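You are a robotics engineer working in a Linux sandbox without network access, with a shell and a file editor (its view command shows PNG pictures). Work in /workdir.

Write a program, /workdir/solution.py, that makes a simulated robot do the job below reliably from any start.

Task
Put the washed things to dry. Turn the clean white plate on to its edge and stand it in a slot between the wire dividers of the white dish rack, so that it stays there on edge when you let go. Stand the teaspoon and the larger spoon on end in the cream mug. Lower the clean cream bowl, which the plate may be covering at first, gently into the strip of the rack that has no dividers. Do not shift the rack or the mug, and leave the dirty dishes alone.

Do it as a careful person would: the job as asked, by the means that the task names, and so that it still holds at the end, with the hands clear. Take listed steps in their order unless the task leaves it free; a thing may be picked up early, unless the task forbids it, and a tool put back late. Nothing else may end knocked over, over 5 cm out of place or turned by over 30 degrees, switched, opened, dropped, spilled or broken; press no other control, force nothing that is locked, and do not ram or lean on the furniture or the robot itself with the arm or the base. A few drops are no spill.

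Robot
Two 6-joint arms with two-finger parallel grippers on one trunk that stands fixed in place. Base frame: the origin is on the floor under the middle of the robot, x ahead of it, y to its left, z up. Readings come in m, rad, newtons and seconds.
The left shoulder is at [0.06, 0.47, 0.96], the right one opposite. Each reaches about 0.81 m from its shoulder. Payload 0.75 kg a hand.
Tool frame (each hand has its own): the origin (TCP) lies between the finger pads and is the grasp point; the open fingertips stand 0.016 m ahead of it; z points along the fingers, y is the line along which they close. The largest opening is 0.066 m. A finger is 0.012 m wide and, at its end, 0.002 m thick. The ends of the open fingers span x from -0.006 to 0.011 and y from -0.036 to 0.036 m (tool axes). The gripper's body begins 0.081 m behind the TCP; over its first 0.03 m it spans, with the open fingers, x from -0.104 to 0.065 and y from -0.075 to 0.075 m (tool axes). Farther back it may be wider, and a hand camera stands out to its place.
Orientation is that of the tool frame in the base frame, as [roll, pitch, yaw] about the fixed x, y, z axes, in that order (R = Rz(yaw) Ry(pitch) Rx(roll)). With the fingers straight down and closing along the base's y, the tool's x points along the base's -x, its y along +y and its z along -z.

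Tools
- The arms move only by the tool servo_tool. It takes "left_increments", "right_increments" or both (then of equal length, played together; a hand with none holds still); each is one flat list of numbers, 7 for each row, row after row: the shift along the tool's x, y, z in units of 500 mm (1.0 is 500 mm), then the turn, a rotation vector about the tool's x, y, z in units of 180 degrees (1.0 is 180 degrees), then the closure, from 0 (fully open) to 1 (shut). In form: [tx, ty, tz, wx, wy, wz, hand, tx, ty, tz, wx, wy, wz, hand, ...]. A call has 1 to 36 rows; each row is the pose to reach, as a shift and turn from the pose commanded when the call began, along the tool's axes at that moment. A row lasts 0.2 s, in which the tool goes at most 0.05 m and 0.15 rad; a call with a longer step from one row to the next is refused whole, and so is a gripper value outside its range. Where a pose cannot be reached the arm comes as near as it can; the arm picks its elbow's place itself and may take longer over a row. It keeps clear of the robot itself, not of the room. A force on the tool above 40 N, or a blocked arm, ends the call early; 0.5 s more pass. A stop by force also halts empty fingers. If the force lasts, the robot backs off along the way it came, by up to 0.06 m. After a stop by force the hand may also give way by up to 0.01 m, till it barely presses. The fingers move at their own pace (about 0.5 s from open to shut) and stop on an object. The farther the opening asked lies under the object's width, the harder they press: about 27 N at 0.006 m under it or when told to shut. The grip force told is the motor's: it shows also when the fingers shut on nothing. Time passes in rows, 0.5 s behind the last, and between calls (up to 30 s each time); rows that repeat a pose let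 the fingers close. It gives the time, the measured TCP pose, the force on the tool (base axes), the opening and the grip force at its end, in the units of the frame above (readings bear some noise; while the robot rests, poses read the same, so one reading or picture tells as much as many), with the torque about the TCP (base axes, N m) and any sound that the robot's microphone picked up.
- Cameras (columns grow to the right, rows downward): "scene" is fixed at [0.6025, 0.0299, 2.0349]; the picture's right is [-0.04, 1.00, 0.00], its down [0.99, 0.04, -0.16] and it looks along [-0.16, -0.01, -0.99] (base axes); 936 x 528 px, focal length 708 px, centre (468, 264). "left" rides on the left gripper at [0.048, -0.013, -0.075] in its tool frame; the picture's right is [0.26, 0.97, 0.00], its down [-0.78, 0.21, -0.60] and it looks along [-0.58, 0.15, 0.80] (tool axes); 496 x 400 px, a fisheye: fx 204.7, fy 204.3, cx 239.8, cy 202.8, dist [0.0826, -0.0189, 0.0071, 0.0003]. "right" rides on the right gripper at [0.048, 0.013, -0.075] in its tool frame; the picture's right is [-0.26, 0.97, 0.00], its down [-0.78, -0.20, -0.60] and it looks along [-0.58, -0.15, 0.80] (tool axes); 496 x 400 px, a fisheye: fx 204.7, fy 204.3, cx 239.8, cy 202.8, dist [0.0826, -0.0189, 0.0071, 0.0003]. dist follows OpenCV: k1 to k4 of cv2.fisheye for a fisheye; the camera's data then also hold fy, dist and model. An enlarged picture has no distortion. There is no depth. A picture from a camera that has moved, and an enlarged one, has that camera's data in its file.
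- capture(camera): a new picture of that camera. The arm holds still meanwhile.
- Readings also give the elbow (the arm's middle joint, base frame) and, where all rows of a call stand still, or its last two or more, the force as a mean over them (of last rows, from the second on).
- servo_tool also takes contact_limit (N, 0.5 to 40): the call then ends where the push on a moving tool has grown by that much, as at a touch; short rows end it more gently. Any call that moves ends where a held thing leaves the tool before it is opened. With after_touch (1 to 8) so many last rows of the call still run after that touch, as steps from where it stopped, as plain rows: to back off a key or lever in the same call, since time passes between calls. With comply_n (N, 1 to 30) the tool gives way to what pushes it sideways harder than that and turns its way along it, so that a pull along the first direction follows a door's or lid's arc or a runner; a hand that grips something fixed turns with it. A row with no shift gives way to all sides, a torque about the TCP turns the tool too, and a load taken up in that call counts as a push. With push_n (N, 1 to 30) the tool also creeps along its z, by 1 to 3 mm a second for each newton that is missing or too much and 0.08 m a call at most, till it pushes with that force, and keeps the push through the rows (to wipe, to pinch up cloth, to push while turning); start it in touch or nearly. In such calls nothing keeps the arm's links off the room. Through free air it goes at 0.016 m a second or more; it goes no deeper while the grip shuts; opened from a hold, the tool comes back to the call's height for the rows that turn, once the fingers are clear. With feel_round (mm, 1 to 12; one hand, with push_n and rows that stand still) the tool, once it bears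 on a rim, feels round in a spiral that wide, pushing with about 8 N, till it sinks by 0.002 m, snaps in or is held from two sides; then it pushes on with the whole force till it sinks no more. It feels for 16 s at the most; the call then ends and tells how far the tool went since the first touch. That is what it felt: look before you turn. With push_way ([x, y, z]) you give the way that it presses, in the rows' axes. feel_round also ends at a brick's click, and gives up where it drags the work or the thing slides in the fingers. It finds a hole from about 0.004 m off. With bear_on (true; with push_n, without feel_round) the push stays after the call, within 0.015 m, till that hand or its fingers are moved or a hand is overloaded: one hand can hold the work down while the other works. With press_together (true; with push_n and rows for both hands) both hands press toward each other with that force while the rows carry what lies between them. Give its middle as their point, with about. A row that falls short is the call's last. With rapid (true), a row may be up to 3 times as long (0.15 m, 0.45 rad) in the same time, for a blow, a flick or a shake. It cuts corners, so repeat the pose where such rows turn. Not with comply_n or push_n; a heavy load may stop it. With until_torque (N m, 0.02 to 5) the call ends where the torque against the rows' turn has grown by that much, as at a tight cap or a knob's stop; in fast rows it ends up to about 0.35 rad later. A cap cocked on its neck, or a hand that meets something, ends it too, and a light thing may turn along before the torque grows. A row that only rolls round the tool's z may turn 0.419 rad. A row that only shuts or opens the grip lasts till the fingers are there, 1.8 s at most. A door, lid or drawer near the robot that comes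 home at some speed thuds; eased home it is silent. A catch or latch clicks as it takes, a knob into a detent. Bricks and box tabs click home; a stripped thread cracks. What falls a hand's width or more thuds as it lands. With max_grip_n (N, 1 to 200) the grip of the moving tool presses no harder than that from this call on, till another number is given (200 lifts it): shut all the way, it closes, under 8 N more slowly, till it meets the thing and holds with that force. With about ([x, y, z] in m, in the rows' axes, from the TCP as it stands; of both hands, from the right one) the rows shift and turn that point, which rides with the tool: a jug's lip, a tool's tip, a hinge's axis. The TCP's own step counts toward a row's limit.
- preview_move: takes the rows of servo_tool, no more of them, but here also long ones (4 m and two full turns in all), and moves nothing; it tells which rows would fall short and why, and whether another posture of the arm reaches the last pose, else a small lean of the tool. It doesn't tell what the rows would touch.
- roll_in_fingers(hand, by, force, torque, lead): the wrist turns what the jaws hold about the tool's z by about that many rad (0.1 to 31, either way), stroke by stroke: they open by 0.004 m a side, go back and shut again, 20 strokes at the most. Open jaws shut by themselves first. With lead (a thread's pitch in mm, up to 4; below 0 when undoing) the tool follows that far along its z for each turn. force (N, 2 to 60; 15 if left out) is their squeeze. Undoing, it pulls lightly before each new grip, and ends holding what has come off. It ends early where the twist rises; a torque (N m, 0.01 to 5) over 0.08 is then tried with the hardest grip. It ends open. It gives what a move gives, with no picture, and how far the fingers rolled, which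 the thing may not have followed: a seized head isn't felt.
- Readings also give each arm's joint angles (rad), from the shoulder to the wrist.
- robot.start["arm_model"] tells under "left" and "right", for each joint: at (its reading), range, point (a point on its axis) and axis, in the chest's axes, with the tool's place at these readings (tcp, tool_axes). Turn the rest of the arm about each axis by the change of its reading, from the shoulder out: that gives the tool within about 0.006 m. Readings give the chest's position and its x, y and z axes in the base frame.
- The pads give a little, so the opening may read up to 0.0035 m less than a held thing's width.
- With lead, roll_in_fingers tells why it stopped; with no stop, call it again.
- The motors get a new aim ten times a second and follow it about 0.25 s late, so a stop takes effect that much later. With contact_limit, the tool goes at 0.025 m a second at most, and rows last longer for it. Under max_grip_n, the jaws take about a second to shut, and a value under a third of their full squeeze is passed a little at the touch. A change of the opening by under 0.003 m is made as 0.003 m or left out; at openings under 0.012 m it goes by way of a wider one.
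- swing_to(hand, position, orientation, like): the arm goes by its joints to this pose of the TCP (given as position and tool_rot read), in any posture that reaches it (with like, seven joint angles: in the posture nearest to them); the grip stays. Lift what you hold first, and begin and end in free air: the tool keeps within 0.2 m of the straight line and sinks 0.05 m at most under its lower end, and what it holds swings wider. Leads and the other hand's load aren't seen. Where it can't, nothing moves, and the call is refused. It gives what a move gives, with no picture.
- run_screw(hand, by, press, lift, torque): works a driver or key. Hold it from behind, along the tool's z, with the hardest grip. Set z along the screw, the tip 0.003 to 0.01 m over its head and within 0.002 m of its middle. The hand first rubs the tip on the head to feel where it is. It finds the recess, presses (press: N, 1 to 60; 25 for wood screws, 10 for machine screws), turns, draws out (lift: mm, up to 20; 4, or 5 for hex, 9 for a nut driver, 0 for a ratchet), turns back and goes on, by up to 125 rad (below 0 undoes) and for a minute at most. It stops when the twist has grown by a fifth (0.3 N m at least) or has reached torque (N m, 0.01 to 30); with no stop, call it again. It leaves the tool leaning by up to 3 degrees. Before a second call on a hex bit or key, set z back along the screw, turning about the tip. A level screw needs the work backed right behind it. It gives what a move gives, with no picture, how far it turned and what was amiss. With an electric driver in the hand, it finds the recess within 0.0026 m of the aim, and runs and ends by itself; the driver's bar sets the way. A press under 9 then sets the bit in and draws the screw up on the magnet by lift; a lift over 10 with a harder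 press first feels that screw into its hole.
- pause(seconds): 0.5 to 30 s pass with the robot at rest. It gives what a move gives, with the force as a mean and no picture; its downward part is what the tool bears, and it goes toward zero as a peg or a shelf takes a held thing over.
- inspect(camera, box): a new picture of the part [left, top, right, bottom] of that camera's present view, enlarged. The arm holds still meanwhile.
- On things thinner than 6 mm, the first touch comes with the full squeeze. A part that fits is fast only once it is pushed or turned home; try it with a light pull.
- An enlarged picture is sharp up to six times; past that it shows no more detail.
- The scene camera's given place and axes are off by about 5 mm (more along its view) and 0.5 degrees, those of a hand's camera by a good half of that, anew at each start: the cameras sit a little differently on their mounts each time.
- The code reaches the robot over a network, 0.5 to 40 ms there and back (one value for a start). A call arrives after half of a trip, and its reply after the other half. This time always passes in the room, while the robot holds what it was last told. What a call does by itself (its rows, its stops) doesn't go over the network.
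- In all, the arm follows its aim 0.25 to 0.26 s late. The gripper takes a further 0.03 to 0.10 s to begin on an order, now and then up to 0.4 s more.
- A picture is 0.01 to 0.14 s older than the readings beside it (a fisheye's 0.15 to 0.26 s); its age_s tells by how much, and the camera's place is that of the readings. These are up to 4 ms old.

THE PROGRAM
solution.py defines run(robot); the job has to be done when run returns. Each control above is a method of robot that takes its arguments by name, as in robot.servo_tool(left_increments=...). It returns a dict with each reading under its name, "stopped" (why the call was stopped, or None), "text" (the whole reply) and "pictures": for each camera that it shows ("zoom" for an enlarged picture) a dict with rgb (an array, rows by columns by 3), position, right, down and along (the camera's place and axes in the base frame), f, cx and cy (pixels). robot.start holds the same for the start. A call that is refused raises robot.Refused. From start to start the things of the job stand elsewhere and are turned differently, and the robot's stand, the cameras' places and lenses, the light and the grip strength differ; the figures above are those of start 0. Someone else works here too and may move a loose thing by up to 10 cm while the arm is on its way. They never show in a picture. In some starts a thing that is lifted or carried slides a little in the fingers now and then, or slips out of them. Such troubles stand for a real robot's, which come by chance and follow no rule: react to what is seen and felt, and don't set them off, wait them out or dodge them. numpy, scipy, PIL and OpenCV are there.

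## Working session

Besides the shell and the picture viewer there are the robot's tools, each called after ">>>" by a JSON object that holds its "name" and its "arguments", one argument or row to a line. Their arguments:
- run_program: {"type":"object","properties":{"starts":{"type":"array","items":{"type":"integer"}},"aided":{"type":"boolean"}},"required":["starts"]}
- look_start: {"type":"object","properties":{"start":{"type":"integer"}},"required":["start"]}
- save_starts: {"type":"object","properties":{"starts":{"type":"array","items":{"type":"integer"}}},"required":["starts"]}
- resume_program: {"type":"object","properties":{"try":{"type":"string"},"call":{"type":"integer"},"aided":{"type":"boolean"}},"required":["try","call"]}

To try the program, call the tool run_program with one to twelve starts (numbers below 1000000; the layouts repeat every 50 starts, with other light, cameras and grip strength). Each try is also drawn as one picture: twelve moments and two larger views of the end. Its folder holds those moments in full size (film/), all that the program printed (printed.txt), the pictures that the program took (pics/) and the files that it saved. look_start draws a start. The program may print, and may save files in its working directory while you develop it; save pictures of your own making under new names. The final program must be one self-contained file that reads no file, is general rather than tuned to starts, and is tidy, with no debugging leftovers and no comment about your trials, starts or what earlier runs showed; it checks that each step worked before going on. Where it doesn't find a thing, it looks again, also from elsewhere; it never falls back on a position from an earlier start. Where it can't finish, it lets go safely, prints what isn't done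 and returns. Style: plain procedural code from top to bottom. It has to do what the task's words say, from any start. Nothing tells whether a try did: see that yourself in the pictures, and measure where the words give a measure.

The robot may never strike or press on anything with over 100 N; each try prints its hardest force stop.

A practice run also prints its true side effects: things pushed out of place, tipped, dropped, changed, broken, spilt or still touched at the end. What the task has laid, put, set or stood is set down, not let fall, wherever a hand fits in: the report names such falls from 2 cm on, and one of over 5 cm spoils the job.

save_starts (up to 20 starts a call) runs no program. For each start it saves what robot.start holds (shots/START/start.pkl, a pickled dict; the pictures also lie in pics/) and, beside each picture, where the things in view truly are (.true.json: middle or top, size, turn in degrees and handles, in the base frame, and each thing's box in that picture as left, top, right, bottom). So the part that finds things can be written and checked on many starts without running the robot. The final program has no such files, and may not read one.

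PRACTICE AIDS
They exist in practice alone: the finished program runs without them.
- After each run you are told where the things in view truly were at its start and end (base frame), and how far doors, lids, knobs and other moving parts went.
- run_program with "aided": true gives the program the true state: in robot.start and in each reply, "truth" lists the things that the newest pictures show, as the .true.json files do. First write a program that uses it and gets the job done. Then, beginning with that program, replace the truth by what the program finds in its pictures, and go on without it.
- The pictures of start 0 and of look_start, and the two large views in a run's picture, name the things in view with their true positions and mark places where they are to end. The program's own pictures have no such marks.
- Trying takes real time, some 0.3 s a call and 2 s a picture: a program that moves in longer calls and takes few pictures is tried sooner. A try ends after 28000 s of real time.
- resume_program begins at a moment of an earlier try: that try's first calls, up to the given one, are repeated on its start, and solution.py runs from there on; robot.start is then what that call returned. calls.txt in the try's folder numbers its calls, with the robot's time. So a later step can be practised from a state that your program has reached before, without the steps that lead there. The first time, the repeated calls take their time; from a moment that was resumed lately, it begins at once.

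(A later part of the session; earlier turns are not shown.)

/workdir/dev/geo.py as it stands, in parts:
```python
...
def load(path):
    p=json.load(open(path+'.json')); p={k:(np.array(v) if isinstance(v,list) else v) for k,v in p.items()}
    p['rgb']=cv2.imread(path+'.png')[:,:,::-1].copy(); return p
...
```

View /workdir/view/a.png

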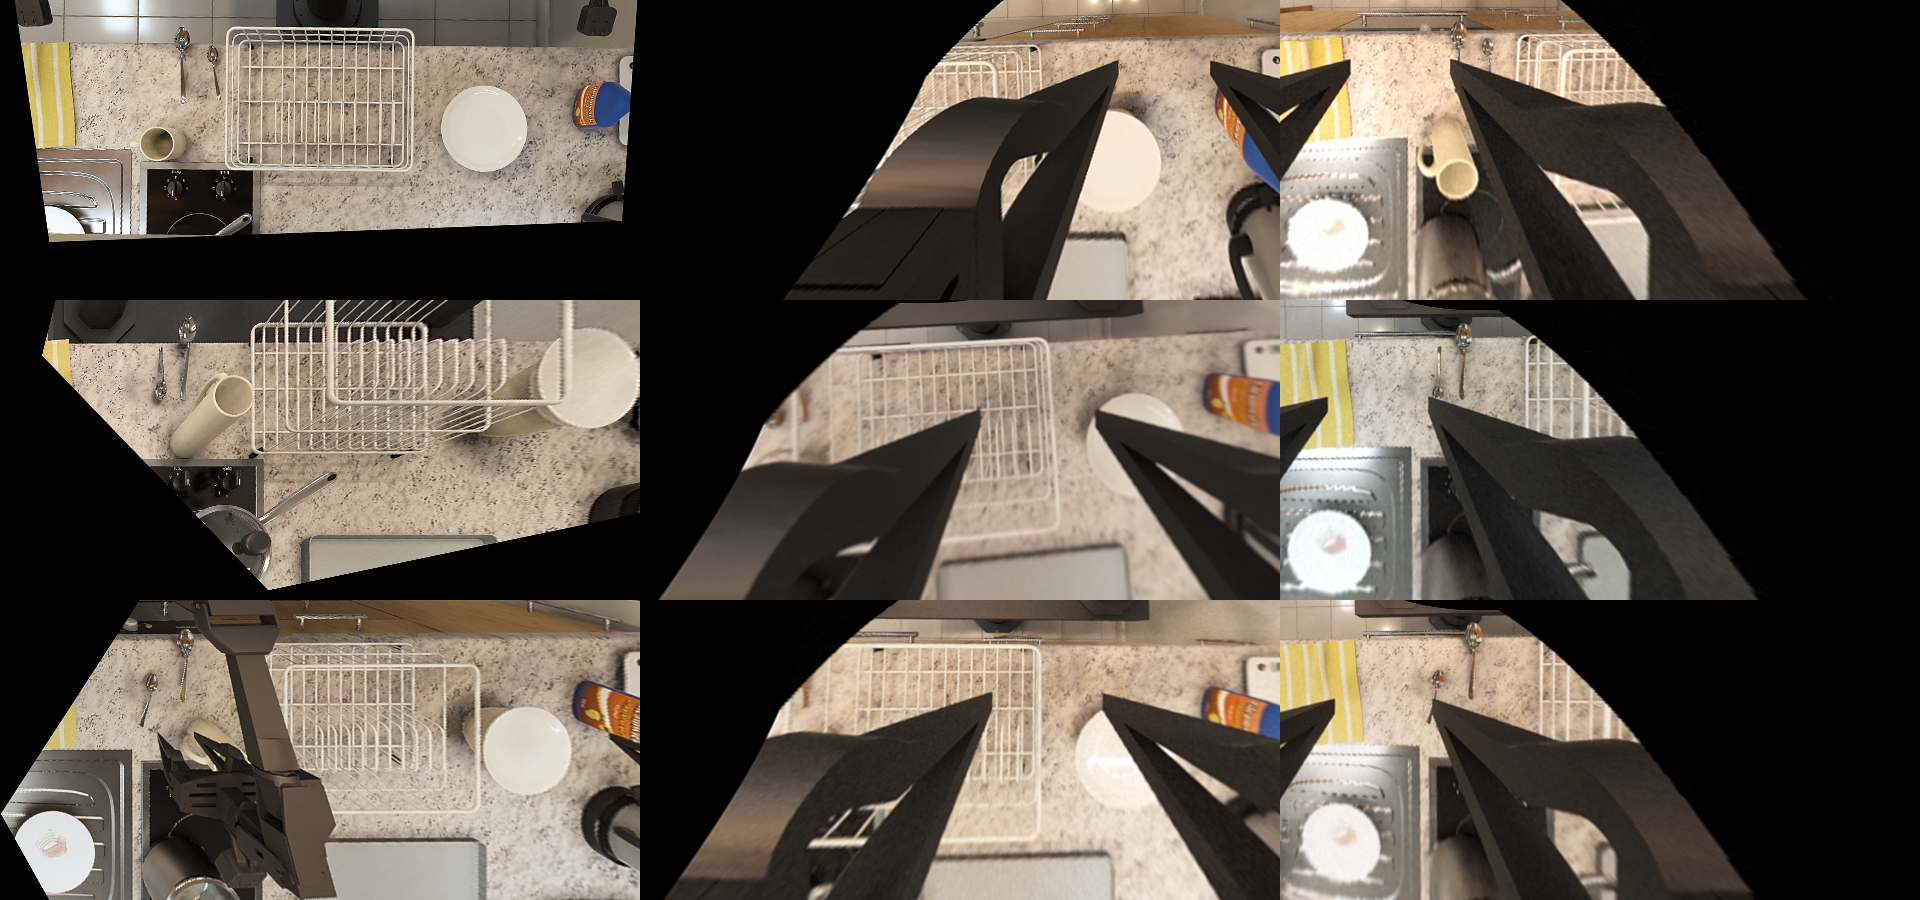

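```bash
cd /workdir; python3 - <<'E'
import sys; sys.path.insert(0,'/workdir/dev')
from geo import *
np.set_printoptions(precision=4,suppress=True,linewidth=200)
seen=set()
for s in range(40):
    d=pickle.load(open(f'shots/{s}/start.pkl','rb'))
    out=[]
    for h in('left','right'):
        R=Rot.from_euler('xyz',d[h+'_tool_rot']).as_matrix(); p=d['pictures'][h]
        out+= [np.round(d[h+'_position'],3),np.round(d[h+'_tool_rot'],2),np.round(R.T@(p['position']-d[h+'_position']),3),np.round(R.T@p['along'],2),p['f'],p['rgb'].shape[:2]]
    sc=d['pictures']['scene']
    if s<14 or s%5==0: print(s,*out[:2],out[2],out[3],out[4],*out[6:8],out[10],'| scene',np.round(sc['position'],2),sc['f'],sc['rgb'].shape[:2],sc.get('model'),d['chest position'])
E
```

```text
0 [0.3   0.471 1.158] [ 3.14 -0.01 -3.14] [ 0.048 -0.012 -0.074] [-0.58  0.15  0.8 ] 204.7 [ 0.3   -0.47   1.158] [ 3.14 -0.   -3.14] 204.7 | scene [0.6  0.03 2.03] 708.2 (528, 936) None [0.0001, 0.0, 0.9599]
1 [0.3   0.47  1.158] [ 3.14 -0.01 -3.14] [ 0.048 -0.013 -0.074] [-0.58  0.15  0.8 ] 204.7 [ 0.3   -0.47   1.158] [-3.14 -0.    3.14] 204.7 | scene [ 0.5  -0.73  1.64] 531.3 (528, 936) None [-0.0, -0.0, 0.9601]
2 [0.3   0.471 1.158] [-3.14 -0.    3.14] [ 0.048 -0.012 -0.074] [-0.58  0.15  0.8 ] 204.7 [ 0.3   -0.471  1.158] [-3.14 -0.01  3.14] 204.7 | scene [ 0.16 -0.88  2.03] 617.1 (528, 936) None [0.0, 0.0001, 0.96]
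3 [0.3   0.47  1.158] [ 3.14 -0.01 -3.14] [ 0.048 -0.013 -0.074] [-0.58  0.15  0.8 ] 204.7 [ 0.301 -0.47   1.158] [ 3.14 -0.01  3.14] 204.7 | scene [0.04 0.1  1.96] 722.2 (528, 936) None [0.0001, -0.0001, 0.9599]
4 [0.294 0.198 1.212] [ 3.14 -0.    3.14] [ 0.048 -0.013 -0.075] [-0.58  0.15  0.8 ] 204.7 [ 0.301 -0.47   1.158] [-3.14 -0.01 -3.14] 204.7 | scene [ 0.92 -0.72  1.32] 699.5 (528, 936) None [-0.0001, -0.0001, 0.96]
5 [0.262 0.238 1.213] [ 3.14 -0.01  3.14] [ 0.048 -0.012 -0.075] [-0.58  0.15  0.8 ] 204.7 [ 0.3   -0.47   1.158] [ 3.14 -0.    3.14] 204.7 | scene [-0.2  -0.91  1.79] 725.3 (528, 936) None [0.0, 0.0002, 0.9601]
6 [0.3   0.471 1.158] [-3.14 -0.01  3.14] [ 0.048 -0.013 -0.075] [-0.58  0.15  0.8 ] 204.7 [ 0.301 -0.47   1.158] [-3.14 -0.01  3.14] 204.7 | scene [0.09 0.02 1.98] 725.3 (528, 936) None [-0.0002, 0.0002, 0.9601]
7 [0.284 0.212 1.212] [ 3.14 -0.01  3.14] [ 0.048 -0.012 -0.075] [-0.58  0.15  0.8 ] 204.7 [ 0.3   -0.47   1.158] [ 3.14 -0.    3.14] 204.7 | scene [ 0.65 -0.16  1.98] 596.0 (528, 936) None [-0.0, 0.0, 0.9601]
8 [0.3   0.47  1.158] [ 3.14 -0.01 -3.14] [ 0.048 -0.013 -0.075] [-0.58  0.15  0.8 ] 204.7 [ 0.3   -0.47   1.158] [-3.14 -0.01 -3.14] 204.7 | scene [ 0.63 -1.18  2.27] 725.3 (528, 936) None [0.0001, 0.0001, 0.9599]
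9 [0.3   0.47  1.158] [ 3.14 -0.01 -3.14] [ 0.049 -0.013 -0.074] [-0.58  0.15  0.8 ] 204.7 [ 0.301 -0.47   1.158] [-3.14 -0.01  3.14] 204.7 | scene [ 0.33 -0.17  2.02] 500.5 (528, 936) None [0.0, 0.0002, 0.96]
10 [0.298 0.192 1.212] [ 3.13 -0.01  3.14] [ 0.048 -0.013 -0.075] [-0.58  0.15  0.8 ] 204.7 [ 0.3   -0.47   1.158] [ 3.14 -0.    3.14] 204.7 | scene [ 0.6  -0.88  2.02] 660.1 (528, 936) None [-0.0001, -0.0, 0.9599]
11 [0.301 0.47  1.158] [ 3.14 -0.   -3.14] [ 0.048 -0.012 -0.075] [-0.58  0.15  0.8 ] 204.7 [ 0.3   -0.47   1.158] [ 3.14 -0.01  3.14] 204.7 | scene [0.19 0.03 2.  ] 725.3 (528, 936) None [0.0001, -0.0, 0.96]
12 [0.3   0.471 1.158] [ 3.14 -0.01  3.14] [ 0.048 -0.013 -0.074] [-0.58  0.15  0.8 ] 204.7 [ 0.3   -0.47   1.159] [ 3.14 -0.    3.14] 204.7 | scene [-0.3  -1.18  2.07] 725.3 (528, 936) None [-0.0001, 0.0001, 0.9598]
13 [0.3   0.47  1.159] [ 3.14 -0.   -3.14] [ 0.046 -0.012 -0.073] [-0.58  0.15  0.8 ] 204.7 [ 0.301 -0.47   1.158] [ 3.14 -0.01  3.14] 204.7 | scene [0.08 0.08 1.99] 709.1 (528, 936) None [-0.0, -0.0001, 0.9601]
15 [0.287 0.208 1.212] [ 3.14 -0.01  3.14] [ 0.048 -0.012 -0.075] [-0.58  0.15  0.8 ] 204.7 [ 0.3   -0.47   1.158] [ 3.14 -0.01  3.14] 204.7 | scene [0.25 0.05 2.02] 725.3 (528, 936) None [-0.0002, 0.0, 0.9599]
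20 [0.3   0.47  1.158] [ 3.14 -0.01 -3.14] [ 0.048 -0.013 -0.074] [-0.58  0.15  0.8 ] 204.7 [ 0.301 -0.47   1.158] [-3.14 -0.   -3.14] 204.7 | scene [ 0.06 -0.02  1.99] 688.4 (528, 936) None [-0.0002, -0.0, 0.9601]
25 [0.3   0.47  1.158] [-3.14 -0.01 -3.14] [ 0.047 -0.013 -0.075] [-0.58  0.15  0.8 ] 204.7 [ 0.301 -0.47   1.159] [ 3.14 -0.   -3.14] 204.7 | scene [ 0.95 -0.64  1.35] 685.6 (528, 936) None [0.0001, 0.0002, 0.96]
30 [0.3   0.47  1.158] [-3.14 -0.01  3.14] [ 0.049 -0.013 -0.075] [-0.58  0.15  0.8 ] 204.7 [ 0.3   -0.47   1.159] [-3.14 -0.   -3.14] 204.7 | scene [-0.66 -1.53  2.27] 725.3 (528, 936) None [0.0001, 0.0001, 0.9601]
35 [0.3   0.47  1.158] [-3.14 -0.01  3.14] [ 0.049 -0.013 -0.075] [-0.58  0.15  0.8 ] 204.7 [ 0.3   -0.47   1.158] [-3.14 -0.01 -3.14] 204.7 | scene [ 0.14 -0.04  2.05] 725.3 (528, 936) None [-0.0001, 0.0001, 0.96]
```

View /workdir/view/m2.png

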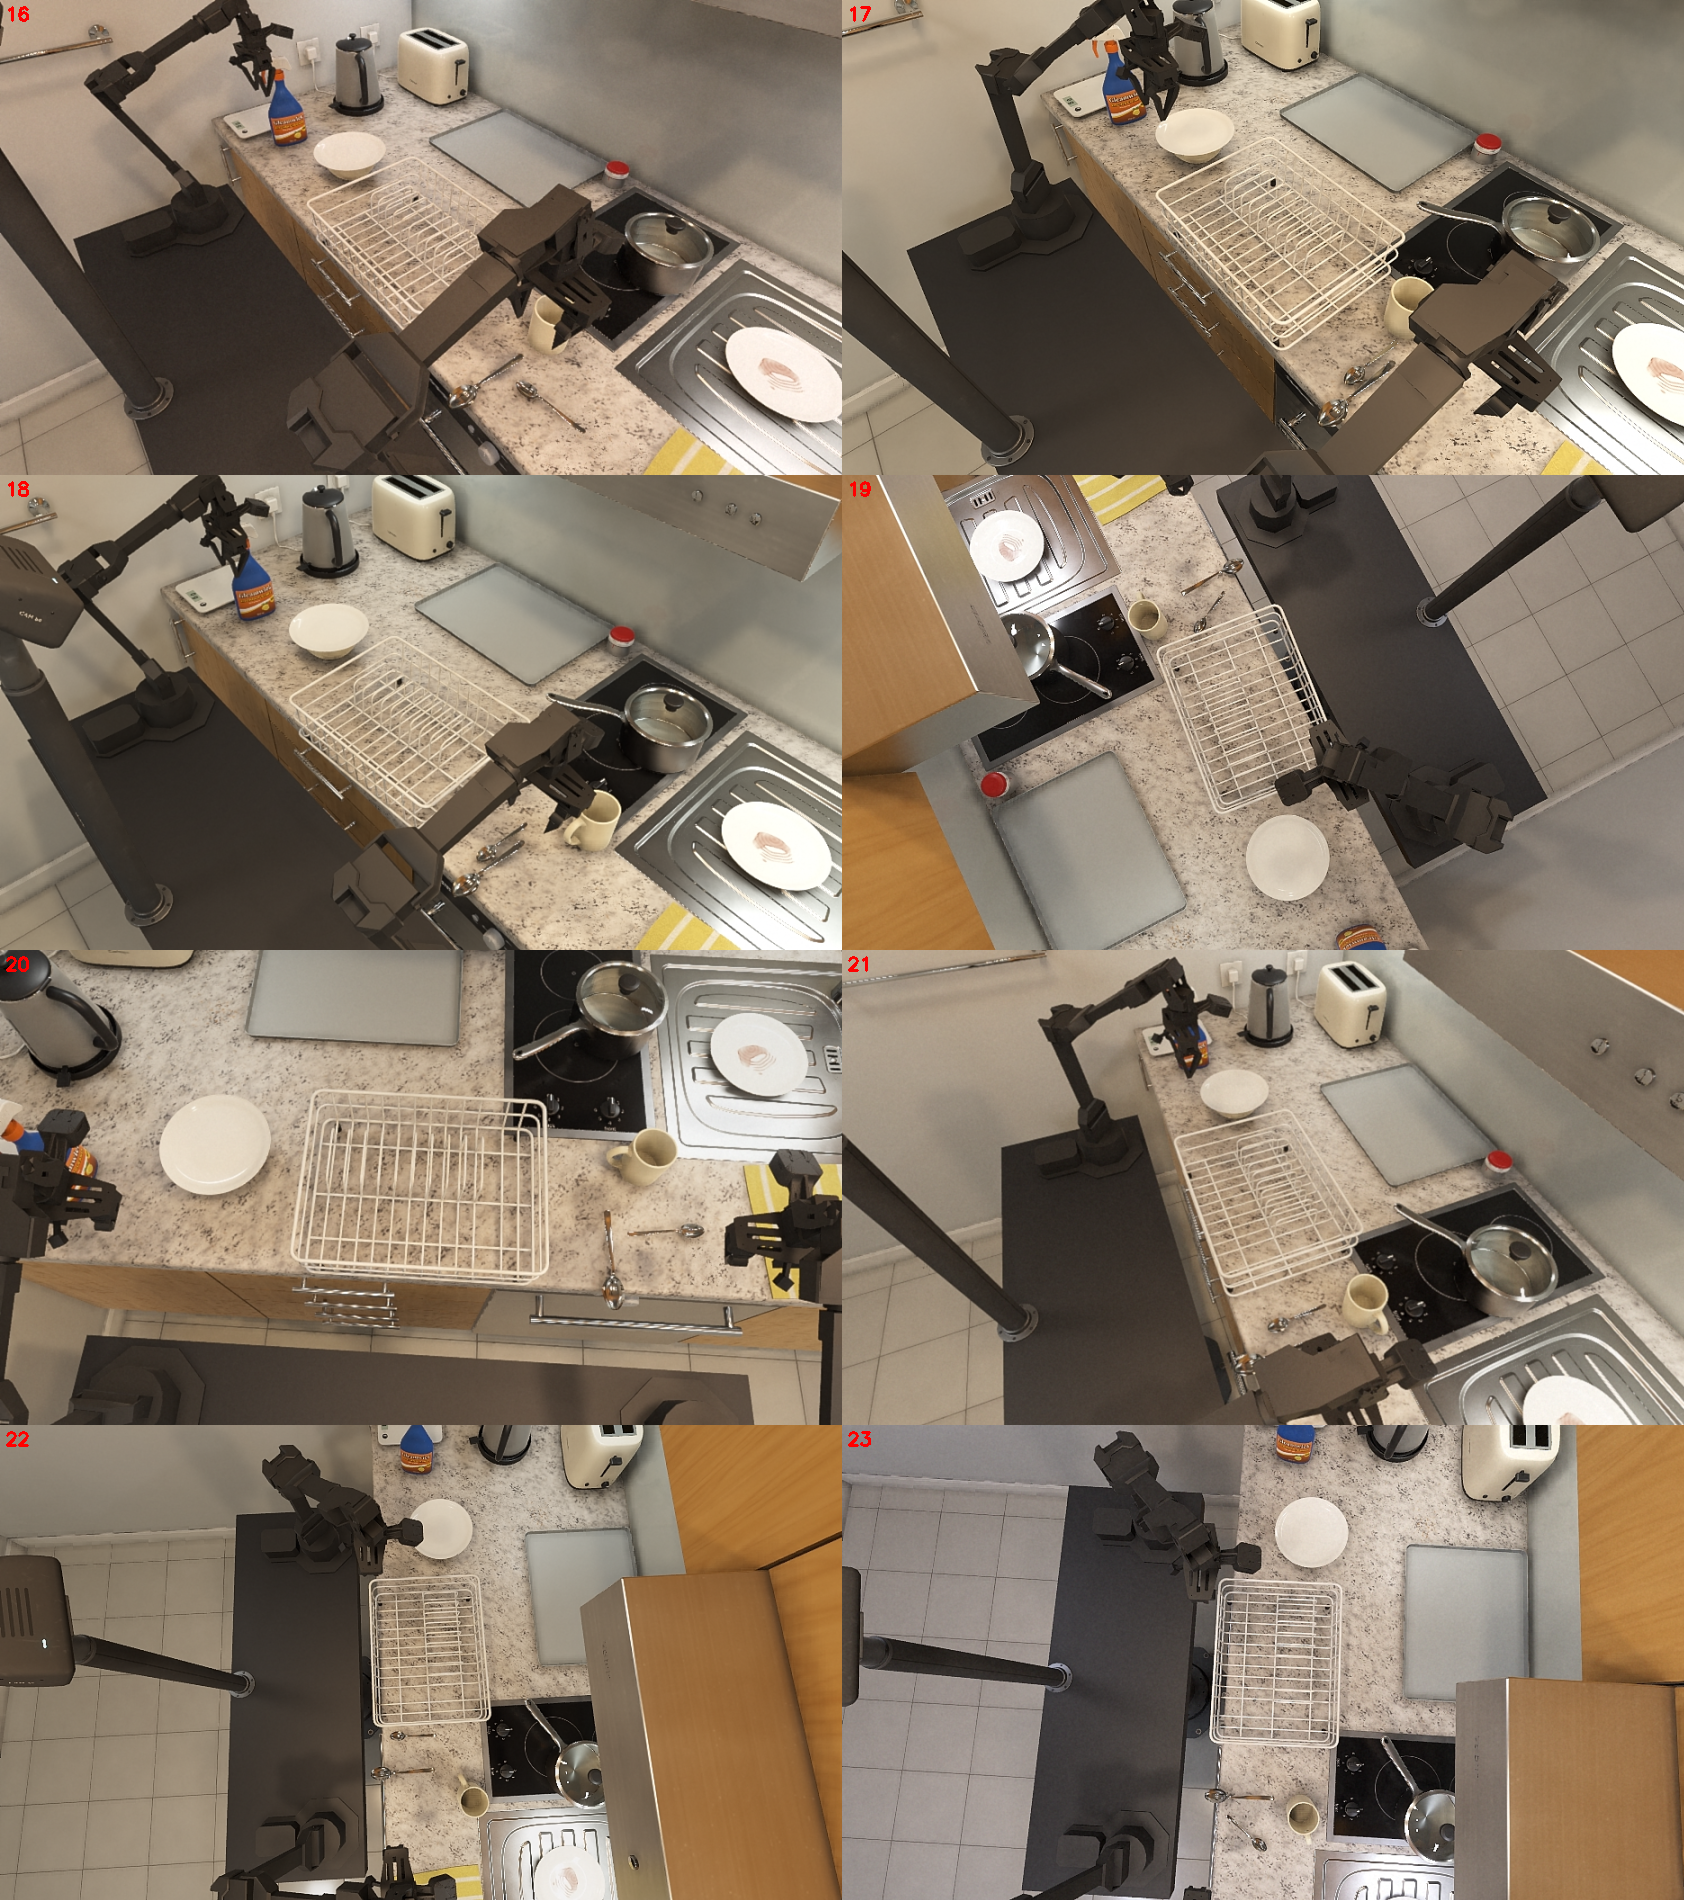

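```bash
cd /workdir; cat > dev/kin.py <<'E'
import numpy as np, pickle
from scipy.spatial.transform import Rotation as Rot
SH={'left':np.array([.06,.47,.96]),'right':np.array([.06,-.47,.96])}
SG={'left':np.array([-1,1,1,-1,1,-1.]),'right':np.ones(6)}
LO=np.array([-3.054,-1.815,.035,-3.054,-1.8326,-3.054]); HI=np.array([3.054,1.2217,3.1067,3.054,2.199,3.054])
L1=np.hypot(.06,.3); OFF=np.arctan2(.06,.3); L2=.3; L3=.1997
def Rz(a): c,s=np.cos(a),np.sin(a); return np.array([[c,-s,0],[s,c,0],[0,0,1]])
def Ry(a): c,s=np.cos(a),np.sin(a); return np.array([[c,0,s],[0,1,0],[-s,0,c]])
def Rx(a): c,s=np.cos(a),np.sin(a); return np.array([[1,0,0],[0,c,-s],[0,s,c]])
def chain(h,q):
    A=Rz(q[0]); e=SH[h]+A@Ry(q[1])@[.06,0,.3]; F=A@Ry(q[1]+q[2]); w=e+F[:,2]*L2
    R=F@Rz(q[3])@Ry(q[4])@Rz(q[5]); return e,w,w+R[:,2]*L3,R
def fk(h,q): return chain(h,q)[2:]
def wrap(a): return (a+np.pi)%(2*np.pi)-np.pi
def ik_all(h,p,R,margin=0.0):
    w=p-R[:,2]*L3-SH[h]; d=np.linalg.norm(w)
    if d>L1+L2-1e-3 or d<0.07: return []
    q1=np.arctan2(w[1],w[0]); r=np.hypot(w[0],w[1])
    q2=np.arctan2(r,w[2])-np.arccos((L1*L1+d*d-L2*L2)/(2*L1*d))-OFF
    q4=np.pi-np.arccos((L1*L1+L2*L2-d*d)/(2*L1*L2))+OFF
    M=(Rz(q1)@Ry(q2+q4)).T@R
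    b=np.arccos(np.clip(M[2,2],-1,1)); a=np.arctan2(M[1,2],M[0,2]); c=np.arctan2(M[2,1],-M[2,0])
    out=[np.array([q1,q2,q4,a,b,c]),np.array([q1,q2,q4,wrap(a+np.pi),-b,wrap(c+np.pi)])]
    return [q for q in out if (q>LO+margin).all() and (q<HI-margin).all()]
def ik(h,p,R,near):
    s=ik_all(h,p,R)
    return min(s,key=lambda q:np.abs(q-near).sum()) if s else None
def readq(h,r): return np.delete(np.array(r[h+'_joint angles']),2)*SG[h]
def readpose(h,r): return np.array(r[h+'_position']),Rot.from_euler('xyz',r[h+'_tool_rot']).as_matrix()
def rv(R): return Rot.from_matrix(R).as_rotvec()
def rm(v): return Rot.from_rotvec(v).as_matrix()
def frame(z,y):
    z=np.array(z,float); z/=np.linalg.norm(z); y=np.array(y,float); y=y-z*(y@z); y/=np.linalg.norm(y)
    return np.array([np.cross(y,z),y,z]).T
def dirn(az,dip): return np.array([np.cos(az)*np.cos(dip),np.sin(az)*np.cos(dip),-np.sin(dip)])
class Arm:
    def __init__(s,robot,h,log,q=None,grip=0):
        s.robot=robot; s.h=h; s.r=robot.start; s.q=readq(h,s.r) if q is None else np.array(q); s.grip=grip; s.log=log
    def play(s,qs,grip=None,**kw):
        qs=list(qs)
        if grip is not None: s.grip=grip
        while qs:
            p0,R0=fk(s.h,s.q); rows=[]; n=0
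            for q in qs[:36]:
                p,R=fk(s.h,q); v=rv(R0.T@R)
                if np.linalg.norm(v)>2.6: break
                rows+=list(R0.T@(p-p0)/.5)+list(v/np.pi)+[s.grip]; n+=1
            s.r=s.robot.servo_tool(**{s.h+'_increments':[float(x) for x in rows]},**kw)
            s.q=qs[n-1]; qs=qs[n:]
            s.log.append(dict(kind='move',h=s.h,q=s.q.copy(),r={k:v for k,v in s.r.items() if k!='pictures'}))
            if s.r['stopped']: print('STOPPED',s.r['stopped']); break
        return s.r
    def joints(s,q,step=.035,turn=.12,hold=1,**kw):
        q=np.array(q,float); n=1
        while True:
            qs=[s.q+(q-s.q)*t for t in np.linspace(0,1,n+1)]; P=[fk(s.h,x) for x in qs]
            if all(np.linalg.norm(a[0]-b[0])<=step and np.linalg.norm(rv(a[1].T@b[1]))<=turn for a,b in zip(P,P[1:])) and np.abs(q-s.q).max()/n<=turn*1.3: break
            n+=1
        return s.play(qs[1:]+[q]*hold,**kw)
    def goto(s,p,R,**kw):
        q=ik(s.h,np.array(p,float),R,s.q); assert q is not None,'no ik'
        return s.joints(q,**kw)
    def line(s,p,R=None,step=.02,turn=.1,hold=1,**kw):
        p0,R0=fk(s.h,s.q); R=R0 if R is None else R; v=rv(R0.T@R); p=np.array(p,float)
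        n=int(max(np.linalg.norm(p-p0)/step,np.linalg.norm(v)/turn))+1; q=s.q; qs=[]
        for t in np.linspace(0,1,n+1)[1:]:
            q=ik(s.h,p0+(p-p0)*t,R0@rm(v*t),q); assert q is not None,'no ik'; qs.append(q)
        return s.play(qs+[q]*hold,**kw)
    def shot(s,cam=None,box=None,tag=''):
        cam=cam or s.h
        r=s.robot.capture(camera=cam) if box is None else s.robot.inspect(camera=cam,box=[int(b) for b in box])
        p=next(iter(r['pictures'].values()))
        s.log.append(dict(kind='pic',h=s.h,cam=cam,tag=tag,pic=p,q=s.q.copy(),r={k:v for k,v in s.r.items() if k!='pictures'},truth=r.get('truth')))
        return p
    def rep(s,tag=''):
        p,R=readpose(s.h,s.r); pc,Rc=fk(s.h,s.q)
        print(tag,'p',p.round(4),'dq',((readq(s.h,s.r)-s.q)*1000).round(0),'dp',((p-pc)*1000).round(1),'F',s.r[s.h+'_wrist_force'],'T',s.r[s.h+'_wrist_torque'],'w',s.r[s.h+'_gripper_width'],s.r[s.h+'_finger_force'])
E
cat > solution.py <<'E'
import sys; sys.path.insert(0,'/workdir/dev')
from kin import *
np.set_printoptions(suppress=True,linewidth=200)
def run(robot):
    log=[]; L=Arm(robot,'left',log); R=Arm(robot,'right',log)
    try:
        for j in range(6):
            q0=R.q.copy()
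            for d in (.1,.09,.08,.07,.06,-.1,-.09,-.08,-.07,0):
                q=q0.copy(); q[j]+=d; R.joints(q,hold=2); R.rep('j%d %.2f'%(j,d))
    finally:
        pickle.dump(log,open('log.pkl','wb'))
E
```

```text
(no output)
```

>>> {"name": "run_program", "arguments": {
  "starts": [0],
  "aided": true
}}

```text
start 0: the program ran to its end; ended at 69 s after 60 calls; force stops 0; side effects: none; picture: runs/004_start0/film.png
truly, at the start (base frame, m): side plate middle [0.56, 0.38, 0.972], turned -90.0 degrees; dish rack top [0.548, 0.04, 0.924], turned -90.0 degrees; teaspoon middle [0.427, -0.264, 0.907], turned -172.0 degrees; drying mug top [0.603, -0.372, 0.907], turned -88.0 degrees; spoon middle [0.409, -0.345, 0.909], turned -180.0 degrees; cereal bowl middle [0.56, 0.38, 0.934], turned -90.0 degrees; dish rack top [0.417, 0.0, 0.924], turned -90.0 degrees; spray bottle middle [0.5, 0.655, 1.035], turned -10.0 degrees; mug middle [0.604, -0.39, 0.947], turned -88.0 degrees; dishwasher program dial middle [0.363, -0.413, 0.782], turned to 0.0 degrees (shut 0.0, open 240.0); kitchen scale tare button middle [0.399, 0.765, 0.919], slid to -0.0 (shut 0.0, open 0.002); dish cloth middle [0.49, -0.747, 0.904], its own corners [[0.353, -0.63, 0.903], [0.367, -0.881, 0.904], [0.626, -0.867, 0.905], [0.609, -0.611, 0.903]], 100% lying open
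truly, at the end (base frame, m): side plate middle [0.56, 0.38, 0.972], turned -90.0 degrees; dish rack top [0.548, 0.04, 0.924], turned -90.0 degrees; teaspoon middle [0.427, -0.264, 0.907], turned -172.0 degrees; drying mug top [0.603, -0.372, 0.907], turned -88.0 degrees; spoon middle [0.409, -0.345, 0.909], turned -180.0 degrees; cereal bowl middle [0.56, 0.38, 0.934], turned -90.0 degrees; dish rack top [0.417, 0.0, 0.924], turned -90.0 degrees; spray bottle middle [0.5, 0.655, 1.035], turned -10.0 degrees; mug middle [0.604, -0.39, 0.947], turned -88.0 degrees; dishwasher program dial middle [0.363, -0.413, 0.782], turned to 0.0 degrees (shut 0.0, open 240.0); kitchen scale tare button middle [0.399, 0.765, 0.919], slid to -0.0 (shut 0.0, open 0.002); dish cloth middle [0.49, -0.747, 0.904], its own corners [[0.353, -0.63, 0.903], [0.367, -0.881, 0.904], [0.626, -0.867, 0.905], [0.609, -0.611, 0.903]], 100% lying open
truly, parts that move: dishwasher program dial turns from 0 (shut) to 240 (open) degrees: 0 at the start, 0 to 0 on the way, 0 at the end; kitchen scale tare button slides from 0 (shut) to 2 (open) mm: -0 at the start, -0 to -0 on the way, -0 at the end
, -0.05] w 0.0661 0.1
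j4 0.08 p [ 0.2824 -0.47    1.1602] dq [ 0. -3. -2.  0.  7. -2.] dp [-2.1  0.   1. ] F [-1.3, 0.3, -0.2] T [-0.04, 0.37, 0.0] w 0.0661 0.1
j4 0.07 p [ 0.2853 -0.4699  1.1599] dq [ 0. -3. -2.  0.  3. -2.] dp [-1.2  0.1  0.9] F [0.6, -0.9, 2.7] T [-0.06, 0.38, 0.0] w 0.0661 0.0
j4 0.06 p [ 0.287  -0.4701  1.1601] dq [ 0. -2. -2.  0.  4. -2.] dp [-1.5 -0.1  1.2] F [-1.9, -0.1, 1.1] T [-0.03, 0.41, -0.03] w 0.0661 0.0
j4 -0.10 p [ 0.3199 -0.4698  1.1603] dq [-2. -2. -2.  2.  0. -2.] dp [-0.5  0.2  1. ] F [3.3, 0.2, 6.3] T [-0.04, 0.36, -0.01] w 0.0661 0.0
j4 -0.09 p [ 0.3189 -0.4699  1.16  ] dq [-2. -2. -2.  2. -6. -2.] dp [0.5 0.1 0.9] F [1.2, -0.2, -0.4] T [0.04, -0.36, 0.0] w 0.0661 0.0
j4 -0.08 p [ 0.3163 -0.4698  1.16  ] dq [-2. -2. -2.  3. -2. -2.] dp [-0.1  0.2  1. ] F [-2.2, -0.3, -3.0] T [0.05, -0.36, 0.01] w 0.0661 0.0
j4 -0.07 p [ 0.3155 -0.4698  1.1598] dq [-2. -2. -2.  3. -7. -2.] dp [1.1 0.2 1. ] F [0.4, -0.4, 0.1] T [0.05, -0.39, -0.04] w 0.0661 0.1
j4 0.00 p [ 0.3009 -0.4699  1.1593] dq [-2. -2. -2.  2. -4. -2.] dp [0.4 0.1 0.9] F [-2.1, -0.2, -3.1] T [0.01, -0.4, -0.02] w 0.0661 0.1
j5 0.10 p [ 0.3009 -0.4699  1.1593] dq [-2. -2. -2.  2. -4. -3.] dp [0.4 0.1 0.9] F [-0.4, -0.6, 1.4] T [0.0, 0.1, 0.04] w 0.0661 0.0
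j5 0.09 p [ 0.3009 -0.4699  1.1592] dq [-2. -2. -2.  2. -4.  2.] dp [0.4 0.1 0.8] F [-1.0, -0.3, 1.8] T [0.02, 0.11, -0.03] w 0.0661 0.1
j5 0.08 p [ 0.3009 -0.4699  1.1592] dq [-2. -2. -2.  2. -4.  7.] dp [0.4 0.1 0.8] F [-0.9, 0.4, 1.1] T [-0.02, 0.07, -0.01] w 0.0661 0.0
j5 0.07 p [ 0.3009 -0.4699  1.159 ] dq [-2. -2. -2.  2. -4.  1.] dp [0.4 0.1 0.6] F [2.5, 0.0, 3.9] T [-0.02, 0.04, -0.04] w 0.0661 0.0
j5 0.06 p [ 0.3008 -0.4699  1.1589] dq [-2. -2.  0.  2. -4.  6.] dp [0.3 0.1 0.5] F [2.0, 0.7, 3.4] T [-0.02, 0.1, -0.01] w 0.0661 0.1
j5 -0.10 p [ 0.3008 -0.4699  1.1589] dq [-2. -2.  0.  2. -4.  5.] dp [0.3 0.1 0.5] F [-1.3, -0.7, 0.5] T [-0.01, 0.08, -0.03] w 0.0661 0.0
j5 -0.09 p [ 0.3007 -0.4696  1.1587] dq [-2. -2.  0.  2. -4. -5.] dp [0.2 0.4 0.3] F [3.2, 0.5, 4.6] T [0.04, 0.06, -0.03] w 0.0661 0.1
j5 -0.08 p [ 0.3007 -0.4696  1.1586] dq [-2. -2.  0.  2. -4. -8.] dp [0.2 0.4 0.2] F [3.1, 0.5, 3.1] T [0.01, 0.03, 0.04] w 0.0661 0.0
j5 -0.07 p [ 0.3006 -0.4696  1.1586] dq [-2. -2.  0.  2. -4. -2.] dp [0.1 0.4 0.2] F [-0.7, -0.1, -2.2] T [-0.03, -0.24, 0.03] w 0.0661 0.0
j5 0.00 p [ 0.3006 -0.4696  1.1586] dq [-2. -2.  0.  2. -4. -4.] dp [0.1 0.4 0.2] F [-0.3, 0.3, -2.4] T [0.0, -0.26, 0.05] w 0.0661 0.0
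```

```bash
cd /workdir; head -32 runs/004_start0/printed.txt | cut -c1-120
```

```text
j0 0.10 p [ 0.2995 -0.4468  1.1584] dq [-2.  0. -2.  0.  0. -2.] dp [ 0.2 -0.8 -0. ] F [-0.6, -2.0, -2.6] T [0.04, -0.29
j0 0.09 p [ 0.2995 -0.4468  1.1584] dq [ 8.  0. -2. -2.  0.  0.] dp [ 0.   1.6 -0. ] F [-0.4, 0.7, -1.4] T [0.06, -0.3, 
j0 0.08 p [ 0.2999 -0.4501  1.1585] dq [ 4.  0. -2. -2.  0.  0.] dp [0.2 0.7 0.1] F [-4.0, 1.3, -3.3] T [0.05, -0.26, 0.
j0 0.07 p [ 0.2998 -0.4524  1.1585] dq [ 5.  0. -2. -2.  0.  0.] dp [-0.1  0.8  0.1] F [-2.7, 1.0, -4.8] T [0.02, -0.27,
j0 0.06 p [ 0.3    -0.4542  1.1584] dq [ 6.  0. -2. -2.  0.  0.] dp [-0.   1.4 -0. ] F [0.0, 1.2, -1.8] T [0.06, -0.31, 
j0 -0.10 p [ 0.2982 -0.4933  1.1588] dq [ 4.  0. -2.  0.  3.  1.] dp [-1.1  0.7  0.4] F [-3.8, 2.2, -7.7] T [-0.07, -0.3
j0 -0.09 p [ 0.2984 -0.4925  1.1587] dq [-4.  0. -2.  0.  3.  1.] dp [-1.1 -0.9  0.3] F [2.4, -1.7, 4.4] T [-0.02, 0.41,
j0 -0.08 p [ 0.2987 -0.49    1.1586] dq [-4.  0.  0.  0.  1. -2.] dp [-1.  -0.8  0.2] F [2.0, -0.9, 3.7] T [-0.02, 0.4, 
j0 -0.07 p [ 0.2991 -0.4881  1.1588] dq [-7.  0. -2.  0.  1. -2.] dp [-0.8 -1.3  0.4] F [-2.6, -1.2, -2.6] T [-0.04, -0.
j0 0.00 p [ 0.3    -0.4722  1.1589] dq [-9.  0. -2.  0.  1. -4.] dp [-0.5 -2.2  0.5] F [-1.4, -1.6, -3.0] T [-0.04, -0.3
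j1 0.10 p [ 0.3174 -0.4722  1.1377] dq [ -7. -11.  -5.  -2.   1.  -6.] dp [-1.7 -2.2  4.3] F [-0.2, -1.9, 5.5] T [0.07, 
j1 0.09 p [ 0.3174 -0.4719  1.1374] dq [-5. -1. -4. -2.  0. -4.] dp [ 0.1 -1.9  1.4] F [2.5, -1.7, 5.1] T [-0.04, 0.12, 
j1 0.08 p [ 0.3173 -0.4718  1.1373] dq [-5.  9. -4. -2.  0. -4.] dp [ 1.8 -1.8 -1.3] F [3.2, -1.1, 0.5] T [-0.03, -0.1, 
j1 0.07 p [ 0.3172 -0.4717  1.1372] dq [-5. 19. -4. -2.  0. -2.] dp [ 3.5 -1.7 -3.9] F [9.0, -0.5, 3.9] T [-0.03, -0.14,
j1 0.06 p [ 0.3157 -0.4713  1.1391] dq [-5. 20. -4. -2.  0. -2.] dp [ 3.8 -1.3 -4.6] F [7.1, -1.5, -0.9] T [-0.08, -0.37
j1 -0.10 p [ 0.283  -0.4708  1.1767] dq [-2. 16.  3. -2. -4.  0.] dp [ 3.6 -0.8 -4.8] F [3.1, 0.1, -6.4] T [0.07, -0.39,
j1 -0.09 p [ 0.283  -0.4709  1.1771] dq [-3.  6.  2. -2. -2.  0.] dp [ 1.4 -0.9 -2.1] F [-1.8, 0.0, -6.1] T [-0.02, -0.1
j1 -0.08 p [ 0.283  -0.471   1.1775] dq [-3. -4.  2. -2. -2.  0.] dp [-0.8 -1.   0.5] F [-3.3, 0.1, -4.3] T [-0.02, -0.2
j1 -0.07 p [ 0.2839 -0.471   1.1766] dq [-3. -8.  0. -2. -2.  0.] dp [-2.1 -1.   1.8] F [-5.6, -0.7, -6.7] T [0.01, -0.2
j1 0.00 p [ 0.2987 -0.4719  1.1609] dq [-5. -7. -4. -2.  1. -2.] dp [-1.8 -1.9  2.5] F [-4.3, -1.5, -4.1] T [0.09, 0.02,
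j2 0.10 p [ 0.2881 -0.4709  1.1338] dq [-5. -7. -8.  2.  1. -2.] dp [-0.5 -0.9  3.1] F [2.8, 0.2, 8.6] T [-0.08, 0.34, -
j2 0.09 p [ 0.2881 -0.4709  1.1338] dq [-5. -5.  2.  2.  1. -2.] dp [-1.8 -0.9  0.4] F [-6.5, -0.1, -4.4] T [-0.03, 0.16
j2 0.08 p [ 0.289  -0.4708  1.1353] dq [-5. -5.  7.  2.  1. -2.] dp [-2.2 -0.8 -0.9] F [-10.0, -0.2, -10.7] T [-0.01, -0
j2 0.07 p [ 0.2901 -0.4709  1.1378] dq [-5. -5.  8.  2.  0. -2.] dp [-2.4 -0.9 -1.1] F [-8.6, 0.2, -10.3] T [-0.03, 0.26
j2 0.06 p [ 0.2911 -0.4707  1.1405] dq [-5. -5.  8.  2.  0. -2.] dp [-2.6 -0.7 -1.2] F [-9.6, -0.1, -9.2] T [-0.04, 0.21
j2 -0.10 p [ 0.3075 -0.4698  1.1854] dq [-2. -5. 11.  2. -2.  0.] dp [-2.   0.2 -1.8] F [-8.8, 0.2, -12.7] T [-0.08, 0.0
j2 -0.09 p [ 0.3083 -0.47    1.1852] dq [ 0. -5.  1.  2. -6.  1.] dp [-0.4  0.   0.9] F [3.8, -0.5, 10.4] T [0.02, 0.39,
j2 -0.08 p [ 0.3079 -0.4697  1.1835] dq [ 0. -5. -4.  2. -6.  1.] dp [-0.   0.3  2.1] F [1.3, -0.2, 6.6] T [0.04, -0.22,
j2 -0.07 p [ 0.3071 -0.4696  1.1811] dq [ 0. -5. -5.  2. -6.  1.] dp [0.  0.4 2.6] F [2.8, 0.0, 7.9] T [0.06, -0.05, 0.0
j2 0.00 p [ 0.3008 -0.4699  1.1623] dq [  0.  -3. -11.   2.  -2.   1.] dp [0.3 0.1 3.9] F [2.8, -0.1, 5.9] T [0.07, -0.2
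j3 0.10 p [ 0.3007 -0.4516  1.1628] dq [ 0. -3. -9. -2. -2.  1.] dp [ 0.5 -0.5  3.5] F [-1.3, -2.3, 0.3] T [-0.09, -0.38
j3 0.09 p [ 0.3005 -0.4532  1.1625] dq [ 0. -3. -9. -1. -2.  1.] dp [ 0.3 -0.2  3.3] F [-0.4, -2.6, 3.7] T [0.06, -0.05,
```

```bash
cd /workdir; cat > solution.py <<'E'
import sys; sys.path.insert(0,'/workdir/dev')
from kin import *
np.set_printoptions(suppress=True,linewidth=200)
sys.stdout=open('out.txt','w',buffering=1)
D=np.radians
def run(robot):
    log=[]; L=Arm(robot,'left',log); R=Arm(robot,'right',log)
    try:
        for b in ([0,160,330,528],[280,160,620,528],[560,200,936,528]):
            L.shot('scene',b,'ref')
        for x in range(0,936,312):
            for y in (180,352): L.shot('scene',[x,y,x+312,y+176],'ref')
        def view(A,p,az,dip,roll,tag):
            Rt=Rz(D(az))@Ry(D(90+dip))@Rz(D(roll))
            A.goto(p,Rt,hold=2); A.rep(tag); A.shot(tag=tag)
        view(L,[.42,.40,1.12],0,90,0,'l0')
        view(L,[.42,.30,1.05],0,90,0,'l1')
        view(L,[.45,.10,1.15],0,90,0,'l2')
        view(L,[.45,.10,1.15],-40,70,0,'l3')
        view(L,[.45,.15,1.2],0,45,0,'l4')
        view(L,[.45,.15,1.2],0,45,180-10,'l5')
        view(L,[.43,.40,1.10],-10,45,90,'l6')
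        view(L,[.42,.40,1.04],-10,20,90,'l7')
        view(L,[.42,.40,1.0],-10,20,90,'l8')
        L.shot(box=[120,20,360,260],tag='l8z')
        L.shot('scene',[520,100,860,440],'hand')
        view(L,[.42,.40,1.04],-10,20,90,'l9')
        view(L,[.42,.40,1.04],-10,20,0,'l10')
        view(L,[.42,.40,1.04],-10,20,-90,'l11')
        view(L,[.42,.40,1.0],-10,20,-90,'l12')
        L.shot(box=[120,20,360,260],tag='l12z')
        view(L,[.42,.40,1.10],-10,45,-90,'l13')
        view(R,[.45,-.40,1.1],0,90,0,'r0')
        view(R,[.45,-.36,1.0],0,90,0,'r1')
        view(R,[.45,-.40,0.95],0,90,0,'r2')
        view(R,[.45,-.40,0.95],0,90,90,'r3')
        R.shot(box=[120,20,360,260],tag='r3z')
        view(R,[.45,-.42,0.96],60,60,0,'r4')
        R.shot(box=[120,20,360,260],tag='r4z')
        view(R,[.45,-.42,1.05],0,120,0,'r5')
        view(R,[.5,-.42,1.08],0,45,0,'r6')
        view(R,[.55,-.42,1.08],0,45,160,'r7')
        view(R,[.42,-.1,1.15],0,90,0,'r8')
        view(R,[.42,-.1,1.15],45,60,0,'r9')
    finally:
        pickle.dump(log,open('log.pkl','wb'))
E
```

```text
(no output)
```

>>> {"name": "run_program", "arguments": {
  "starts": [0],
  "aided": true
}}

```text
start 0: the program crashed; ended at 4 s after 13 calls; force stops 0; side effects: none; picture: runs/005_start0/film.png
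truly, at the start (base frame, m): side plate middle [0.56, 0.38, 0.972], turned -90.0 degrees; dish rack top [0.548, 0.04, 0.924], turned -90.0 degrees; teaspoon middle [0.427, -0.264, 0.907], turned -172.0 degrees; drying mug top [0.603, -0.372, 0.907], turned -88.0 degrees; spoon middle [0.409, -0.345, 0.909], turned -180.0 degrees; cereal bowl middle [0.56, 0.38, 0.934], turned -90.0 degrees; dish rack top [0.417, 0.0, 0.924], turned -90.0 degrees; spray bottle middle [0.5, 0.655, 1.035], turned -10.0 degrees; mug middle [0.604, -0.39, 0.947], turned -88.0 degrees; dishwasher program dial middle [0.363, -0.413, 0.782], turned to 0.0 degrees (shut 0.0, open 240.0); kitchen scale tare button middle [0.399, 0.765, 0.919], slid to -0.0 (shut 0.0, open 0.002); dish cloth middle [0.49, -0.747, 0.904], its own corners [[0.353, -0.63, 0.903], [0.367, -0.881, 0.904], [0.626, -0.867, 0.905], [0.609, -0.611, 0.903]], 100% lying open
truly, at the end (base frame, m): side plate middle [0.56, 0.38, 0.972], turned -90.0 degrees; dish rack top [0.548, 0.04, 0.924], turned -90.0 degrees; teaspoon middle [0.427, -0.264, 0.907], turned -172.0 degrees; drying mug top [0.603, -0.372, 0.907], turned -88.0 degrees; spoon middle [0.409, -0.345, 0.909], turned -180.0 degrees; dish rack top [0.417, 0.0, 0.924], turned -90.0 degrees; dish rack middle [0.5, 0.0, 0.963], turned -90.0 degrees; top drawer middle [0.587, 0.147, 0.771], slid to 0.0 (shut 0.0, open 0.475); spray bottle middle [0.5, 0.655, 1.035], turned -10.0 degrees; mug middle [0.604, -0.39, 0.947], turned -88.0 degrees; dishwasher program dial middle [0.363, -0.413, 0.782], turned to 0.0 degrees (shut 0.0, open 240.0); dish cloth middle [0.49, -0.747, 0.904], its own corners [[0.353, -0.63, 0.903], [0.367, -0.881, 0.904], [0.626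, -0.867, 0.905], [0.609, -0.611, 0.903]], 100% lying open
truly, parts that move: dishwasher program dial turns from 0 (shut) to 240 (open) degrees: 0 at the start, 0 to 0 on the way, 0 at the end; kitchen scale tare button slides from 0 (shut) to 2 (open) mm: -0 at the start, -0 to -0 on the way, -0 at the end; spray bottle trigger turns from 0 (shut) to 20 (open) degrees: -0 at the start, -0 to -0 on the way, -0 at the end; top drawer slides from 0 (shut) to 475 (open) mm: 0 at the start, 0 to 0 on the way, 0 at the end
Traceback (most recent call last):
  File "solution.py", line 18, in run
    view(L,[.45,.10,1.15],0,90,0,'l2')
    ~~~~^^^^^^^^^^^^^^^^^^^^^^^^^^^^^^
  File "solution.py", line 15, in view
    A.goto(p,Rt,hold=2); A.rep(tag); A.shot(tag=tag)
    ~~~~~~^^^^^^^^^^^^^
  File "/workdir/dev/kin.py", line 61, in goto
    q=ik(s.h,np.array(p,float),R,s.q); assert q is not None,'no ik'
                                              ^^^^^^^^^^^^^
AssertionError: no ik
```

```bash
cd /workdir; python3 - <<'E'
s=open('solution.py').read()
s=s.replace("            A.goto(p,Rt,hold=2)","            if not ik_all(A.h,np.array(p),Rt): print('no ik',tag); return\n            A.goto(p,Rt,hold=2)")
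s=s.replace("[.45,.10,1.15],0,90,0","[.36,.2,1.13],0,90,0").replace("[.45,.10,1.15],-40,70","[.42,.12,1.15],-40,60").replace("[.42,-.1,1.15],0,90","[.36,-.2,1.13],0,90")
open('solution.py','w').write(s)
E
```

```text
(no output)
```

>>> {"name": "run_program", "arguments": {
  "starts": [0]
}}

```text
start 0: the program ran to its end; ended at 76 s after 66 calls; force stops 0; side effects: none; picture: runs/006_start0/film.png
truly, at the start (base frame, m): side plate middle [0.56, 0.38, 0.972], turned -90.0 degrees; dish rack top [0.548, 0.04, 0.924], turned -90.0 degrees; teaspoon middle [0.427, -0.264, 0.907], turned -172.0 degrees; drying mug top [0.603, -0.372, 0.907], turned -88.0 degrees; spoon middle [0.409, -0.345, 0.909], turned -180.0 degrees; cereal bowl middle [0.56, 0.38, 0.934], turned -90.0 degrees; dish rack top [0.417, 0.0, 0.924], turned -90.0 degrees; spray bottle middle [0.5, 0.655, 1.035], turned -10.0 degrees; mug middle [0.604, -0.39, 0.947], turned -88.0 degrees; dishwasher program dial middle [0.363, -0.413, 0.782], turned to 0.0 degrees (shut 0.0, open 240.0); kitchen scale tare button middle [0.399, 0.765, 0.919], slid to -0.0 (shut 0.0, open 0.002); dish cloth middle [0.49, -0.747, 0.904], its own corners [[0.353, -0.63, 0.903], [0.367, -0.881, 0.904], [0.626, -0.867, 0.905], [0.609, -0.611, 0.903]], 100% lying open
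truly, at the end (base frame, m): side plate middle [0.56, 0.38, 0.972], turned -90.0 degrees; dish rack top [0.548, 0.04, 0.924], turned -90.0 degrees; teaspoon middle [0.427, -0.264, 0.907], turned -172.0 degrees; drying mug top [0.603, -0.372, 0.907], turned -88.0 degrees; spoon middle [0.409, -0.345, 0.909], turned -180.0 degrees; cereal bowl middle [0.56, 0.38, 0.934], turned -90.0 degrees; dish rack top [0.417, 0.0, 0.924], turned -90.0 degrees; dish rack middle [0.5, 0.0, 0.963], turned -90.0 degrees; spray bottle trigger middle [0.464, 0.661, 1.125], turned to -0.0 degrees (shut 0.0, open 20.0); spray bottle middle [0.5, 0.655, 1.035], turned -10.0 degrees; mug middle [0.604, -0.39, 0.947], turned -88.0 degrees; kitchen scale tare button middle [0.399, 0.765, 0.919], slid to -0.0 (shut 0.0, open 0.002); back ring knob middle [0.713, -0.239, 0.913], turned to 0.0 degrees (shut 0.0, open 270.0); top drawer middle [0.587, 0.147, 0.771], slid to 0.0 (shut 0.0, open 0.475)
truly, parts that move: dishwasher program dial turns from 0 (shut) to 240 (open) degrees: 0 at the start, 0 to 0 on the way, 0 at the end; kitchen scale tare button slides from 0 (shut) to 2 (open) mm: -0 at the start, -0 to -0 on the way, -0 at the end; spray bottle trigger turns from 0 (shut) to 20 (open) degrees: -0 at the start, -0 to -0 on the way, -0 at the end; top drawer slides from 0 (shut) to 475 (open) mm: 0 at the start, 0 to 0 on the way, 0 at the end; kettle switch turns from 0 (shut) to 14 (open) degrees: 0 at the start, 0 to 0 on the way, 0 at the end; front ring knob turns from 0 (shut) to 270 (open) degrees: 0 at the start, 0 to 0 on the way, 0 at the end; back ring knob turns from 0 (shut) to 270 (open) degrees: 0 at the start, 0 to 0 on the way, 0 at the end
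```

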